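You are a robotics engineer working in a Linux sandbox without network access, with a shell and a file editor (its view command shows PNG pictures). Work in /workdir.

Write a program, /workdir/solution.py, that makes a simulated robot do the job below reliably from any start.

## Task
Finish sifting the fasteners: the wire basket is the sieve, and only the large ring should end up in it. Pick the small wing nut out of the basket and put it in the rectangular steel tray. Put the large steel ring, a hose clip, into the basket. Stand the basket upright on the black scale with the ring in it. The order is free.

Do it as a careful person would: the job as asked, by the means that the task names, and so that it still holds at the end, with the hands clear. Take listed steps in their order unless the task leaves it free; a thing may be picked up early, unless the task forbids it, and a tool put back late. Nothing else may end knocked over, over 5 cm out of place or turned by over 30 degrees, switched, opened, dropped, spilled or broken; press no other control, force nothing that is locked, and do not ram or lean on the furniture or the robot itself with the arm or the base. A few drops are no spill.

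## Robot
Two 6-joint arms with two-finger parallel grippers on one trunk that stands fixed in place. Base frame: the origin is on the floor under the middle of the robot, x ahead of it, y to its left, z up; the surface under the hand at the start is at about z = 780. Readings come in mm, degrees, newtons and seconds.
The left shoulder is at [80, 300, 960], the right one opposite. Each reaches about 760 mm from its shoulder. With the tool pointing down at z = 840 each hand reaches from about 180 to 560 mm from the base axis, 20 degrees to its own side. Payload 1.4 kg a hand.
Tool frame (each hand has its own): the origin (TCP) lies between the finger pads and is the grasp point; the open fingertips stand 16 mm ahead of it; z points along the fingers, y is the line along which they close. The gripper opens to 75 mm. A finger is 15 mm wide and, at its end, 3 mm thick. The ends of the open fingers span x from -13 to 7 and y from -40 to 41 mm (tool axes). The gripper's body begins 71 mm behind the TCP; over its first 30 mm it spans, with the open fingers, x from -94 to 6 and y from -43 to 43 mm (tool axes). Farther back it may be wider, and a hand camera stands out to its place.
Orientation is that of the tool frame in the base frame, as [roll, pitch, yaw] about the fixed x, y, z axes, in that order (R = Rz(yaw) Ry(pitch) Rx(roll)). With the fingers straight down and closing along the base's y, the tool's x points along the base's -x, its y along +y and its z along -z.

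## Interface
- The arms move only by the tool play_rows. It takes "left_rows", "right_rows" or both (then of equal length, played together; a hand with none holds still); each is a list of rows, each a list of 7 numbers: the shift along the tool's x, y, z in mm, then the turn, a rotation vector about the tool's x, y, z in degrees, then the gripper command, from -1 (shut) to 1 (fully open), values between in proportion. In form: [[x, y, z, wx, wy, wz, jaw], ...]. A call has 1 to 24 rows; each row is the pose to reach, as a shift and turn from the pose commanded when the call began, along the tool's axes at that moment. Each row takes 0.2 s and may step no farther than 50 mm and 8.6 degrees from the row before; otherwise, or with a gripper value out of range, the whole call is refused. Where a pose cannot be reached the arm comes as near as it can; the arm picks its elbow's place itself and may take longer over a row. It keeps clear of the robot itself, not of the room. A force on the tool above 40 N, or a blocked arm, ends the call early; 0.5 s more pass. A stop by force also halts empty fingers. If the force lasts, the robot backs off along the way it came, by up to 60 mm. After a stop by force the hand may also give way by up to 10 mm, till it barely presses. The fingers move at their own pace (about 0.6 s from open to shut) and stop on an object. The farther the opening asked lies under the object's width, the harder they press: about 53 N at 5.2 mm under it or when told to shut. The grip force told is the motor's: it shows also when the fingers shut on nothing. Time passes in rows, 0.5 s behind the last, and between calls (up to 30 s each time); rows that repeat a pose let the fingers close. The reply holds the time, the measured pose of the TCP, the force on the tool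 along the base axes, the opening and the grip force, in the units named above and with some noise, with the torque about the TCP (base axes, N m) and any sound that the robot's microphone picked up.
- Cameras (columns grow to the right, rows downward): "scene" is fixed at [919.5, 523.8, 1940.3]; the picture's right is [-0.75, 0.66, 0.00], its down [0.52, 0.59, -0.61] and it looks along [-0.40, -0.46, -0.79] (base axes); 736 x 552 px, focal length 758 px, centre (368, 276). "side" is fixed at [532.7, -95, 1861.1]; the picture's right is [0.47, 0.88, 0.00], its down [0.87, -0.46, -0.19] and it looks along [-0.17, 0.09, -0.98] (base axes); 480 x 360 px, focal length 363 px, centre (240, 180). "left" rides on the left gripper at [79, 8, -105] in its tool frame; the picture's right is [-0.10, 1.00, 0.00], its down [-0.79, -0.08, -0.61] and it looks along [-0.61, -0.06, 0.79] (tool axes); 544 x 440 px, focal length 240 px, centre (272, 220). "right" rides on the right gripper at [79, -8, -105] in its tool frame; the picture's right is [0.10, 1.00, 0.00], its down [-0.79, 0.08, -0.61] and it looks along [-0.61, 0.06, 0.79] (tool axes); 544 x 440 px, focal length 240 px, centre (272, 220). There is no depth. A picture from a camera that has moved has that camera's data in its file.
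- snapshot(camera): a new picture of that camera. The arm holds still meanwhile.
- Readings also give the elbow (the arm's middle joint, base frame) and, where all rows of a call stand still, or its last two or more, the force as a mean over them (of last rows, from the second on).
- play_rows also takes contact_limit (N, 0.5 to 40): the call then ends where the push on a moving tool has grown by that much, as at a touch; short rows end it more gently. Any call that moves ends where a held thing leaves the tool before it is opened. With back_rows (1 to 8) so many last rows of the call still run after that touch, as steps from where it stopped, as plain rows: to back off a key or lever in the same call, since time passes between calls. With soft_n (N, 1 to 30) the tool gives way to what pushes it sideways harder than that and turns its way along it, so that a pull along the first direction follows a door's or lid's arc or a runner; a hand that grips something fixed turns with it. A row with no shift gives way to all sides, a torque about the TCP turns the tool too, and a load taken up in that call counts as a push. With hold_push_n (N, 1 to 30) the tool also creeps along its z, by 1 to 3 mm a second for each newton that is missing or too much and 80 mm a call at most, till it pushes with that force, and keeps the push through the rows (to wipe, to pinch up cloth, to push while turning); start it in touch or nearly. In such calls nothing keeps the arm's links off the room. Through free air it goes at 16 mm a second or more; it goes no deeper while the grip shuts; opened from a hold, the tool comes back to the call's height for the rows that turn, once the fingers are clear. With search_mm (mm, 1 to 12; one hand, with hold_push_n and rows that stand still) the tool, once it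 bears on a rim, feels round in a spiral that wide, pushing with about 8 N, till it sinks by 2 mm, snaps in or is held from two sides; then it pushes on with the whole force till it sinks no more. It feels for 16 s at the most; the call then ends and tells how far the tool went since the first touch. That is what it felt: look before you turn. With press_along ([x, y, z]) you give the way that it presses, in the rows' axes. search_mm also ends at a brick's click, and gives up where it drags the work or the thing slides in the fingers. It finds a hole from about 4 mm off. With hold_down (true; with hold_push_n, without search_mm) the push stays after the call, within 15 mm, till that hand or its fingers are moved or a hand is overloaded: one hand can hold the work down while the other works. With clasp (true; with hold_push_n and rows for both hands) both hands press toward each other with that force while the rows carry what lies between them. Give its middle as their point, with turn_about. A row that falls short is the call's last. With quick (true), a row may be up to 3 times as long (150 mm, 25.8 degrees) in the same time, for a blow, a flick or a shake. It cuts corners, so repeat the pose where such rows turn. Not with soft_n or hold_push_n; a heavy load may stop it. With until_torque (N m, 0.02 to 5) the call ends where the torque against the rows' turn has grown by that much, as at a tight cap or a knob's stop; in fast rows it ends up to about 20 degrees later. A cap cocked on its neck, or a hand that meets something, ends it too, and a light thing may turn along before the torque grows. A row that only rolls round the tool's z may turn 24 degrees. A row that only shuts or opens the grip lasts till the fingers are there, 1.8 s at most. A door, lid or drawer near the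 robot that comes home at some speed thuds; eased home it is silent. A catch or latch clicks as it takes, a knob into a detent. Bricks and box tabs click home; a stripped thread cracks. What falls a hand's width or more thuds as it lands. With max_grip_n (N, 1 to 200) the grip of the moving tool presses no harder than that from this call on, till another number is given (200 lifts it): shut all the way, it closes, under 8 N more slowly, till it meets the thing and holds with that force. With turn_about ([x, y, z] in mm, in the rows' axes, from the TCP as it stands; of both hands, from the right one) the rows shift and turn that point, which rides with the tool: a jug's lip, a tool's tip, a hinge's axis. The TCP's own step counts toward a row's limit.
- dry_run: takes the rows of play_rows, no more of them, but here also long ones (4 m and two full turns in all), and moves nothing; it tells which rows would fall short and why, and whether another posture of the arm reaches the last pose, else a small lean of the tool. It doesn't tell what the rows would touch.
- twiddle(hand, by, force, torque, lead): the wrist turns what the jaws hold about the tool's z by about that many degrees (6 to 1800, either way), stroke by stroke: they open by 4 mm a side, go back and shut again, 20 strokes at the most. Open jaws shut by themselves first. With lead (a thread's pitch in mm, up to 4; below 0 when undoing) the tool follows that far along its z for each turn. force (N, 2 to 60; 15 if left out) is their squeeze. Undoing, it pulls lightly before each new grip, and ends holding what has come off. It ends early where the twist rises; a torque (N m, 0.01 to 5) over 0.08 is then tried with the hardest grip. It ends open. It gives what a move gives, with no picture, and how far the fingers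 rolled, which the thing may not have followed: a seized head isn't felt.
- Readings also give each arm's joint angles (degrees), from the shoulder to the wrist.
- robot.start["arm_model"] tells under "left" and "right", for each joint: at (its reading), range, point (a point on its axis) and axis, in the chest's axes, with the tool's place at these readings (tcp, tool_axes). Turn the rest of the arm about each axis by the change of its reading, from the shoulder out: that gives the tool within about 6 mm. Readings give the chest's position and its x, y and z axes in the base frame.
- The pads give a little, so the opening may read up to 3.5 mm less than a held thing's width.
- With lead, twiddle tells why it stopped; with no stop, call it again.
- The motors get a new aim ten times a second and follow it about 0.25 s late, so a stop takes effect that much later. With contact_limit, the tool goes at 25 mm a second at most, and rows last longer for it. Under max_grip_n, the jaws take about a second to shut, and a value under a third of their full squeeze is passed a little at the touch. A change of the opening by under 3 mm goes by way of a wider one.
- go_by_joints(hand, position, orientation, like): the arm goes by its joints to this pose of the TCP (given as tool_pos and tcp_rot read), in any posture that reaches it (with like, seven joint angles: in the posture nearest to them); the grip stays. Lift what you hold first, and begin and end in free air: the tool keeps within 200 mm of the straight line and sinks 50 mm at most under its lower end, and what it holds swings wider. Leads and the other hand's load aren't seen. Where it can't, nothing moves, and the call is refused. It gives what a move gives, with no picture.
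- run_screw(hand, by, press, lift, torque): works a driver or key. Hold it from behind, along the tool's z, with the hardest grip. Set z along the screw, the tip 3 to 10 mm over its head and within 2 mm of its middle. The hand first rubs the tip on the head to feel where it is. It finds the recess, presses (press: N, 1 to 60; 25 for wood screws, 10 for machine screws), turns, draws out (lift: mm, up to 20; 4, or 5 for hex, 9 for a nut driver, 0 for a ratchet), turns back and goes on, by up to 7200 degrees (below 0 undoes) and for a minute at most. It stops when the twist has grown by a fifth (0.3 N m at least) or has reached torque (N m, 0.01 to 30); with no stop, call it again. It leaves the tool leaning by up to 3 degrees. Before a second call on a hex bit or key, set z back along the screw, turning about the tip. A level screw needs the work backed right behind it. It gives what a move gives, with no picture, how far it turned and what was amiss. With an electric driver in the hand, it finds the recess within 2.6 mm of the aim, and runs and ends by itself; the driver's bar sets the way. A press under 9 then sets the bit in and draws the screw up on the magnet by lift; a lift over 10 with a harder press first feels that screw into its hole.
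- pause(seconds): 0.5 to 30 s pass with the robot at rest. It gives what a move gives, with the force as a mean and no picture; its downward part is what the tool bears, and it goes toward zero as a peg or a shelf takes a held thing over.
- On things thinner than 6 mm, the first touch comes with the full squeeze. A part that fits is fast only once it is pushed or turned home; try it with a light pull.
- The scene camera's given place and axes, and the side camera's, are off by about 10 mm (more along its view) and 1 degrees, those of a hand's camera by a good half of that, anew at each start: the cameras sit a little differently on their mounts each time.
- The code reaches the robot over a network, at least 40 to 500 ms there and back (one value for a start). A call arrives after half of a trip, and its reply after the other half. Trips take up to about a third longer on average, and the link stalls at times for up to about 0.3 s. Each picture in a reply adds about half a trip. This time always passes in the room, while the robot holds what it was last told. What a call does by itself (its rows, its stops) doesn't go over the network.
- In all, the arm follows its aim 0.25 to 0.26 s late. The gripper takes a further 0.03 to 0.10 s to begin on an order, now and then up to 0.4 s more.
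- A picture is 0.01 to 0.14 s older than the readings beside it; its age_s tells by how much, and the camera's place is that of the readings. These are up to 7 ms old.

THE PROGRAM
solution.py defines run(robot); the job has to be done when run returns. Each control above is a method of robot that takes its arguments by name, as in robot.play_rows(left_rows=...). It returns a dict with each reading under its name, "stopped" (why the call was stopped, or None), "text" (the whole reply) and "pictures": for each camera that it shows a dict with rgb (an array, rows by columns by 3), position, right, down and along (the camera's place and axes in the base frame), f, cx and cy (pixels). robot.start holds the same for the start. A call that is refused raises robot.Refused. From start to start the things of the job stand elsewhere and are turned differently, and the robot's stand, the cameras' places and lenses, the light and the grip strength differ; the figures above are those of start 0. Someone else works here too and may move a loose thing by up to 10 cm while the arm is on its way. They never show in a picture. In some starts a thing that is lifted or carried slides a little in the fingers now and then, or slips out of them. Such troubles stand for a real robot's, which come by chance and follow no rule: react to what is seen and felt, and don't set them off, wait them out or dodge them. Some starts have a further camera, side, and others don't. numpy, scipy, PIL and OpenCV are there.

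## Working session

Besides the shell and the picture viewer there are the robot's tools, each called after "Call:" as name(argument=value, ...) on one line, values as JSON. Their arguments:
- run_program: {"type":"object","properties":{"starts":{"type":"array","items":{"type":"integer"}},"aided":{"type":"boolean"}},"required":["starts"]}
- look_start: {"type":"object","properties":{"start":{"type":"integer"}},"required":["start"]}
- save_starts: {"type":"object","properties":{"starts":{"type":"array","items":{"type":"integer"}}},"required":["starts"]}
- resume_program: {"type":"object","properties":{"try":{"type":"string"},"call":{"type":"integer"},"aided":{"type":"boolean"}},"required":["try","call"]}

Start 0 reads:
time_s: 0.0
left_tool_pos: [305.5, 298.2, 1032.2]
left_tcp_rot: [-179.7, 0.0, 179.6]
left_force: [0.0, -0.4, 0.0]
left_moment: [0.04, -0.01, 0.0]
left_opening: 75.0
left_grip_force: 0.1
left_joint angles: [0.2, 4.9, 0.0, 87.6, 87.5, 89.7, -0.2]
left_elbow: [102.1, 300.1, 1223.0]
right_tool_pos: [238.6, -131.6, 1034.2]
right_tcp_rot: [179.5, 0.0, -179.9]
right_force: [0.7, 0.1, 0.4]
right_moment: [0.03, 0.01, -0.01]
right_opening: 75.0
right_grip_force: 0.1
right_joint angles: [36.9, 2.3, 0.0, 89.9, 87.5, 89.6, 36.8]
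right_elbow: [84.0, -282.0, 1224.1]
chest position: [-0.1, -0.1, 960.2]
chest axes: [[1.0, 0.0, 0.0], [0.0, 1.0, 0.0], [0.0, 0.0, 1.0]]
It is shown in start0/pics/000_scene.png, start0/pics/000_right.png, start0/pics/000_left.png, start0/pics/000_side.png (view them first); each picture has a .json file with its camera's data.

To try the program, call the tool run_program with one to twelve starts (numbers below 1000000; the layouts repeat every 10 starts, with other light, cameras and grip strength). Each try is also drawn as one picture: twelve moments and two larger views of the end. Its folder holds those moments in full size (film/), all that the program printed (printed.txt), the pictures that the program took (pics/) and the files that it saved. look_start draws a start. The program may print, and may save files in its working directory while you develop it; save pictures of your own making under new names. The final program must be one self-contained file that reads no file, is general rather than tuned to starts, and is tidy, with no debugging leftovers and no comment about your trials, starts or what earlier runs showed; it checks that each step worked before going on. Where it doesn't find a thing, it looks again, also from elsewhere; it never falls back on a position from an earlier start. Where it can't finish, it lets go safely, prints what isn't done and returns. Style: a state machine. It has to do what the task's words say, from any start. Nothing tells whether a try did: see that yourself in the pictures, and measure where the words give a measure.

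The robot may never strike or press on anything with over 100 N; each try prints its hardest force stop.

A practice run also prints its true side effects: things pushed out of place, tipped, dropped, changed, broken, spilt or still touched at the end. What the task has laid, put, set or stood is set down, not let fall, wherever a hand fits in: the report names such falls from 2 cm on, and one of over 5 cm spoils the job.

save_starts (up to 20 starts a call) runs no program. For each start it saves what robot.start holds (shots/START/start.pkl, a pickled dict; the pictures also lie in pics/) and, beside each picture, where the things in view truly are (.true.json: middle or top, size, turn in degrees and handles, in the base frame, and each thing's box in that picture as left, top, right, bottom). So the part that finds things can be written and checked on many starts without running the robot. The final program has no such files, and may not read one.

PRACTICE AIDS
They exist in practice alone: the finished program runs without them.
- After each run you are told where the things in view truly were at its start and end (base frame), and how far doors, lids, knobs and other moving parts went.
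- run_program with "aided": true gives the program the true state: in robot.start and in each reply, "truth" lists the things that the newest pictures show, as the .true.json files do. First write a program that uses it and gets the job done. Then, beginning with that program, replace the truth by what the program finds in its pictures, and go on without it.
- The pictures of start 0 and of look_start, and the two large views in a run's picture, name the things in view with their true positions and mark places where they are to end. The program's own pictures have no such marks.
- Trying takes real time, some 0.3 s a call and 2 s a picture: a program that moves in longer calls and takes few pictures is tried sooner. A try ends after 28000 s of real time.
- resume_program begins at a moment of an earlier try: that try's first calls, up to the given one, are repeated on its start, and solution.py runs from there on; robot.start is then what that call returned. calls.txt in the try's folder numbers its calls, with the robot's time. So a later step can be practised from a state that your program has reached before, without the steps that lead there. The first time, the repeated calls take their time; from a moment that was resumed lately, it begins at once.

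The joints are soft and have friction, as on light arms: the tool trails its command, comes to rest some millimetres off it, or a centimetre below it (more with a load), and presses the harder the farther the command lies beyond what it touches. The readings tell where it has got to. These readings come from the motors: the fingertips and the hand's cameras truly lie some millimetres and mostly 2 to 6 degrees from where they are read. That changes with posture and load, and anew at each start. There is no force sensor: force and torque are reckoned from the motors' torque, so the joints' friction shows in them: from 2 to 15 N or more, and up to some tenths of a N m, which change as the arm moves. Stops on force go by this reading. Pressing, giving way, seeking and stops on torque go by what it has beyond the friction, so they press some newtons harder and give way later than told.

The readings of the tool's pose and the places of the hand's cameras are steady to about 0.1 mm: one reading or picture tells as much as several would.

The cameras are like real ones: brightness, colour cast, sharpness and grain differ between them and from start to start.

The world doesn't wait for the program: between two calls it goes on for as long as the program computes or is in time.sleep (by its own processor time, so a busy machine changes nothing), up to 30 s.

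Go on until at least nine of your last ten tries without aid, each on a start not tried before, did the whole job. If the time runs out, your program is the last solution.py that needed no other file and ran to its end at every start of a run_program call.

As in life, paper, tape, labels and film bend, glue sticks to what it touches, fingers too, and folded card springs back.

```bash
cd /workdir; ls -laR . | head -50; cat start0/pics/*.json; nproc; free -g; python3 -c "import cv2, numpy, scipy; print(cv2.__version__, numpy.__version__, scipy.__version__)"; pip list 2>/dev/null
```

```text
.:
total 16
drwxr-xr-x  4 agent agent 4096 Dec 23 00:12 .
drwxr-xr-x 22 root  root  4096 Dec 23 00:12 ..
drwxr-xr-x  2 agent agent 4096 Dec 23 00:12 pics
drwxr-xr-x  3 agent agent 4096 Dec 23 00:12 start0

./pics:
total 8
drwxr-xr-x 2 agent agent 4096 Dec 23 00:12 .
drwxr-xr-x 4 agent agent 4096 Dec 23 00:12 ..

./start0:
total 12
drwxr-xr-x 3 agent agent 4096 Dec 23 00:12 .
drwxr-xr-x 4 agent agent 4096 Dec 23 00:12 ..
drwxr-xr-x 2 agent agent 4096 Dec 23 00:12 pics

./start0/pics:
total 1504
drwxr-xr-x 2 agent agent   4096 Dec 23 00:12 .
drwxr-xr-x 3 agent agent   4096 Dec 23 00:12 ..
-rw-r--r-- 1 agent agent    196 Jan  1  1970 000_left.json
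-rw-r--r-- 1 agent agent 345917 Jan  1  1970 000_left.png
-rw-r--r-- 1 agent agent    197 Jan  1  1970 000_right.json
-rw-r--r-- 1 agent agent 288796 Jan  1  1970 000_right.png
-rw-r--r-- 1 agent agent    196 Jan  1  1970 000_scene.json
-rw-r--r-- 1 agent agent 595066 Jan  1  1970 000_scene.png
-rw-r--r-- 1 agent agent    192 Jan  1  1970 000_side.json
-rw-r--r-- 1 agent agent 277432 Jan  1  1970 000_side.png
{"position": [227.5, 307.8, 1136.7], "right": [0.1052, 0.9945, -0.0041], "down": [0.787, -0.0808, 0.6117], "along": [0.608, -0.0676, -0.7911], "f": 240.4, "cx": 272.0, "cy": 220.0, "age_s": 0.131}{"position": [159.5, -140.0, 1138.8], "right": [-0.0988, 0.9951, 0.0092], "down": [0.7869, 0.0724, 0.6129], "along": [0.6092, 0.0678, -0.7901], "f": 240.4, "cx": 272.0, "cy": 220.0, "age_s": 0.114}{"position": [919.5, 523.8, 1940.3], "right": [-0.7496, 0.6618, 0.0], "down": [0.5236, 0.5931, -0.6117], "along": [-0.4048, -0.4585, -0.7911], "f": 758.3, "cx": 368.0, "cy": 276.0, "age_s": 0.112}{"position": [532.7, -95.0, 1861.1], "right": [0.4709, 0.8822, 0.0], "down": [0.8663, -0.4624, -0.189], "along": [-0.1667, 0.089, -0.982], "f": 362.6, "cx": 240.0, "cy": 180.0, "age_s": 0.131}2
               total        used        free      shared  buff/cache   available
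Mem:               3           0           3           0           0           3
Swap:              0           0           0
4.12.0 2.3.5 1.16.1
```

View /workdir/start0/pics/000_scene.png

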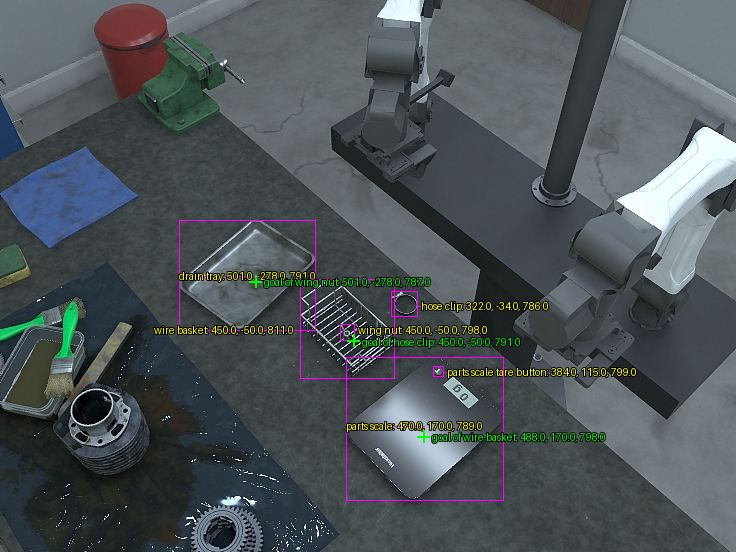

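View /workdir/start0/pics/000_right.png

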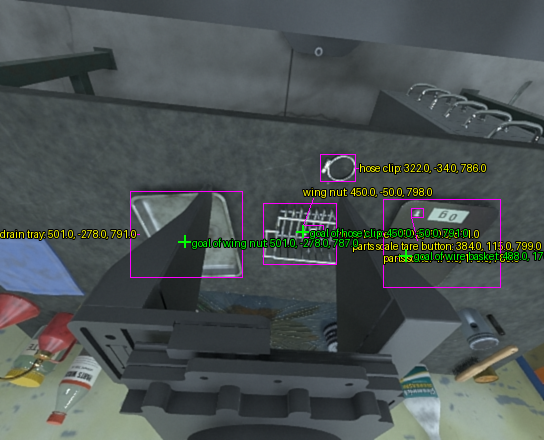

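View /workdir/start0/pics/000_left.png

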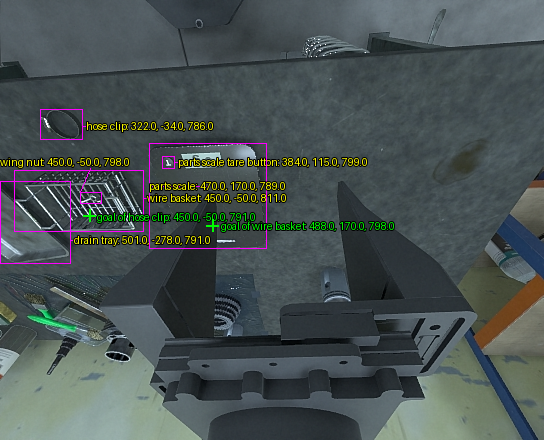

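View /workdir/start0/pics/000_side.png

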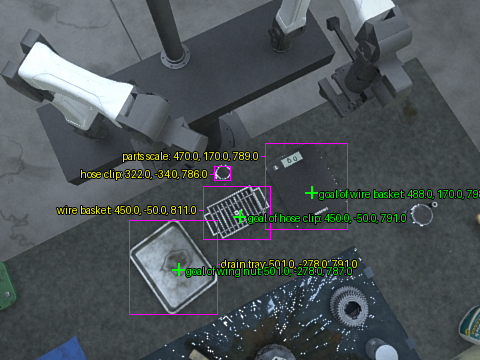

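Call:
save_starts(starts=[0,1,2,3,4,5,6,7,8,9,10,11,12,13,14,15,16,17,18,19])

```text
shots/0: start.pkl, pics/000_scene.true.json, pics/000_right.true.json, pics/000_left.true.json, pics/000_side.true.json
shots/1: start.pkl, pics/000_scene.true.json, pics/000_right.true.json, pics/000_left.true.json, pics/000_side.true.json
shots/2: start.pkl, pics/000_scene.true.json, pics/000_right.true.json, pics/000_left.true.json, pics/000_side.true.json
shots/3: start.pkl, pics/000_scene.true.json, pics/000_right.true.json, pics/000_left.true.json, pics/000_side.true.json
shots/4: start.pkl, pics/000_scene.true.json, pics/000_right.true.json, pics/000_left.true.json, pics/000_side.true.json
shots/5: start.pkl, pics/000_scene.true.json, pics/000_right.true.json, pics/000_left.true.json, pics/000_side.true.json
shots/6: start.pkl, pics/000_scene.true.json, pics/000_right.true.json, pics/000_left.true.json, pics/000_side.true.json
shots/7: start.pkl, pics/000_scene.true.json, pics/000_right.true.json, pics/000_left.true.json, pics/000_side.true.json
shots/8: start.pkl, pics/000_scene.true.json, pics/000_right.true.json, pics/000_left.true.json, pics/000_side.true.json
shots/9: start.pkl, pics/000_scene.true.json, pics/000_right.true.json, pics/000_left.true.json, pics/000_side.true.json
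shots/10: start.pkl, pics/000_scene.true.json, pics/000_right.true.json, pics/000_left.true.json, pics/000_side.true.json
shots/11: start.pkl, pics/000_scene.true.json, pics/000_right.true.json, pics/000_left.true.json, pics/000_side.true.json
shots/12: start.pkl, pics/000_scene.true.json, pics/000_right.true.json, pics/000_left.true.json, pics/000_side.true.json
shots/13: start.pkl, pics/000_scene.true.json, pics/000_right.true.json, pics/000_left.true.json, pics/000_side.true.json
shots/14: start.pkl, pics/000_scene.true.json, pics/000_right.true.json, pics/000_left.true.json, pics/000_side.true.json
shots/15: start.pkl, pics/000_scene.true.json, pics/000_right.true.json, pics/000_left.true.json, pics/000_side.true.json
shots/16: start.pkl, pics/000_scene.true.json, pics/000_right.true.json, pics/000_left.true.json, pics/000_side.true.json
shots/17: start.pkl, pics/000_scene.true.json, pics/000_right.true.json, pics/000_left.true.json, pics/000_side.true.json
shots/18: start.pkl, pics/000_scene.true.json, pics/000_right.true.json, pics/000_left.true.json, pics/000_side.true.json
shots/19: start.pkl, pics/000_scene.true.json, pics/000_right.true.json, pics/000_left.true.json, pics/000_side.true.json
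```

```bash
cd /workdir; ls -R shots/0; cat shots/0/pics/000_scene.true.json; echo; python3 -c "
import pickle
d=pickle.load(open('shots/0/start.pkl','rb'))
for k,v in d.items():
    if k=='pictures':
        for c,p in v.items(): print(c,{a:(b if a!='rgb' else b.shape) for a,b in p.items()})
    else: print(k,':',v)
"
```

```text
shots/0:
pics
start.pkl

shots/0/pics:
000_left.json
000_left.png
000_left.true.json
000_right.json
000_right.png
000_right.true.json
000_scene.json
000_scene.png
000_scene.true.json
000_side.json
000_side.png
000_side.true.json
{"time_s": 0.0, "things": [{"name": "wing nut", "centre": [450.0, -50.0, 798.0], "size": [38.0, 12.0, 19.0], "yaw": -90.0, "tilt": 0, "foot_top_z": [788.0, 807.0], "box": [340, 324, 354, 340]}, {"name": "drain tray", "centre": [501.0, -278.0, 791.0], "size": [210.0, 160.0, 22.0], "yaw": 10.0, "tilt": 0, "foot_top_z": [780.0, 802.0], "box": [179, 220, 315, 330]}, {"name": "hose clip", "centre": [322.0, -34.0, 786.0], "size": [42.0, 49.0, 12.0], "yaw": -12.0, "tilt": 0, "foot_top_z": [780.0, 792.0], "box": [391, 291, 417, 316]}, {"name": "wire basket", "centre": [450.0, -50.0, 811.0], "size": [176.0, 100.0, 63.0], "yaw": -90.0, "tilt": 0, "foot_top_z": [780.0, 843.0], "box": [300, 279, 394, 378]}, {"name": "parts scale pan", "top": [488.0, 170.0, 798.0], "size": [146.0, 140.0], "yaw": -90.0}, {"name": "parts scale tare button", "centre": [384.0, 115.0, 799.0], "handles": [[384.0, 115.0, 801.0]], "moves": "slides", "axis": [0.0, 0.0, -1.0], "now": -0.0, "shut_open": [0.0, 2.0], "box": [433, 366, 443, 376]}, {"name": "parts scale", "centre": [470.0, 170.0, 789.0], "size": [170.0, 220.0, 18.0], "yaw": -90.0, "tilt": 0, "foot_top_z": [780.0, 798.0], "box": [346, 357, 503, 500]}]}
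stopped : None
text : time_s: 0.0
left_tool_pos: [305.5, 298.2, 1032.2]
left_tcp_rot: [-179.7, 0.0, 179.6]
left_force: [0.0, -0.4, 0.0]
left_moment: [0.04, -0.01, 0.0]
left_opening: 75.0
left_grip_force: 0.1
left_joint angles: [0.2, 4.9, 0.0, 87.6, 87.5, 89.7, -0.2]
left_elbow: [102.1, 300.1, 1223.0]
right_tool_pos: [238.6, -131.6, 1034.2]
right_tcp_rot: [179.5, 0.0, -179.9]
right_force: [0.7, 0.1, 0.4]
right_moment: [0.03, 0.01, -0.01]
right_opening: 75.0
right_grip_force: 0.1
right_joint angles: [36.9, 2.3, 0.0, 89.9, 87.5, 89.6, 36.8]
right_elbow: [84.0, -282.0, 1224.1]
chest position: [-0.1, -0.1, 960.2]
chest axes: [[1.0, 0.0, 0.0], [0.0, 1.0, 0.0], [0.0, 0.0, 1.0]]
time_s : 0.0
left_tool_pos : [305.5, 298.2, 1032.2]
left_tcp_rot : [-179.7, 0.0, 179.6]
left_force : [0.0, -0.4, 0.0]
left_moment : [0.04, -0.01, 0.0]
left_opening : 75.0
left_grip_force : 0.1
left_joint angles : [0.2, 4.9, 0.0, 87.6, 87.5, 89.7, -0.2]
left_elbow : [102.1, 300.1, 1223.0]
right_tool_pos : [238.6, -131.6, 1034.2]
right_tcp_rot : [179.5, 0.0, -179.9]
right_force : [0.7, 0.1, 0.4]
right_moment : [0.03, 0.01, -0.01]
right_opening : 75.0
right_grip_force : 0.1
right_joint angles : [36.9, 2.3, 0.0, 89.9, 87.5, 89.6, 36.8]
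right_elbow : [84.0, -282.0, 1224.1]
chest position : [-0.1, -0.1, 960.2]
chest axes : [[1.0, 0.0, 0.0], [0.0, 1.0, 0.0], [0.0, 0.0, 1.0]]
scene {'position': array([ 919.5,  523.8, 1940.3]), 'right': array([-0.7496,  0.6618,  0.    ]), 'down': array([ 0.5236,  0.5931, -0.6117]), 'along': array([-0.4048, -0.4585, -0.7911]), 'f': 758.3, 'cx': 368.0, 'cy': 276.0, 'age_s': 0.112, 'rgb': (552, 736, 3)}
right {'position': array([ 159.5, -140. , 1138.8]), 'right': array([-0.0988,  0.9951,  0.0092]), 'down': array([0.7869, 0.0724, 0.6129]), 'along': array([ 0.6092,  0.0678, -0.7901]), 'f': 240.4, 'cx': 272.0, 'cy': 220.0, 'age_s': 0.114, 'rgb': (440, 544, 3)}
left {'position': array([ 227.5,  307.8, 1136.7]), 'right': array([ 0.1052,  0.9945, -0.0041]), 'down': array([ 0.787 , -0.0808,  0.6117]), 'along': array([ 0.608 , -0.0676, -0.7911]), 'f': 240.4, 'cx': 272.0, 'cy': 220.0, 'age_s': 0.131, 'rgb': (440, 544, 3)}
side {'position': array([ 532.7,  -95. , 1861.1]), 'right': array([0.4709, 0.8822, 0.    ]), 'down': array([ 0.8663, -0.4624, -0.189 ]), 'along': array([-0.1667,  0.089 , -0.982 ]), 'f': 362.6, 'cx': 240.0, 'cy': 180.0, 'age_s': 0.131, 'rgb': (360, 480, 3)}
arm_model : {'left': {'at': [0.25, 4.86, 0.0, 87.63, 87.54, 89.73, -0.18], 'range': [[-148.0, 173.0], [-88.0, 118.0], [0.0, 0.0], [2.0, 175.0], [-88.0, 88.0], [2.0, 178.0], [-118.0, 118.0]], 'point': [[60.0, 300.0, -40.9], [80.0, 299.9, 0.0], [80.0, 299.9, 0.0], [102.4, 299.8, 263.0], [349.8, 298.7, 312.4], [389.2, 298.6, 238.3], [349.7, 298.6, 203.1]], 'axis': [[0.0, 0.0, -1.0], [0.0043, 1.0, 0.0], [0.0, 0.0, 0.0], [0.0043, 1.0, 0.0], [0.0043, 1.0, 0.0], [1.0, -0.0043, -0.0005], [0.0006, 0.0046, 1.0]], 'slides': [False, False, False, False, False, False, False], 'tcp': [305.6, 298.3, 72.1], 'tool_axes': [[-1.0, 0.0074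, 0.0005], [0.0074, 1.0, -0.0046], [-0.0006, -0.0046, -1.0]]}, 'right': {'at': [36.91, 2.29, 0.0, 89.89, 87.48, 89.6, 36.8], 'range': [[-148.0, 173.0], [-88.0, 118.0], [0.0, 0.0], [2.0, 175.0], [-88.0, 88.0], [2.0, 178.0], [-118.0, 118.0]], 'point': [[60.0, -300.0, -40.9], [76.0, -288.0, 0.0], [76.0, -288.0, 0.0], [84.4, -281.6, 263.8], [282.0, -133.2, 314.4], [313.9, -109.3, 240.7], [282.4, -132.7, 205.1]], 'axis': [[0.0, 0.0, 1.0], [-0.6006, 0.7996, 0.0], [0.0, 0.0, 0.0], [-0.6006, 0.7996, 0.0], [-0.6006, 0.7996, 0.0], [-0.7996, -0.6005, -0.0058], [0.0005, 0.0091, -1.0]], 'slides': [False, False, False, False, False, False, False], 'tcp': [238.4, -131.6, 74.1], 'tool_axes': [[-1.0, -0.002, -0.0005], [-0.002, 1.0, 0.0091], [0.0005, 0.0091, -1.0]]}}
```

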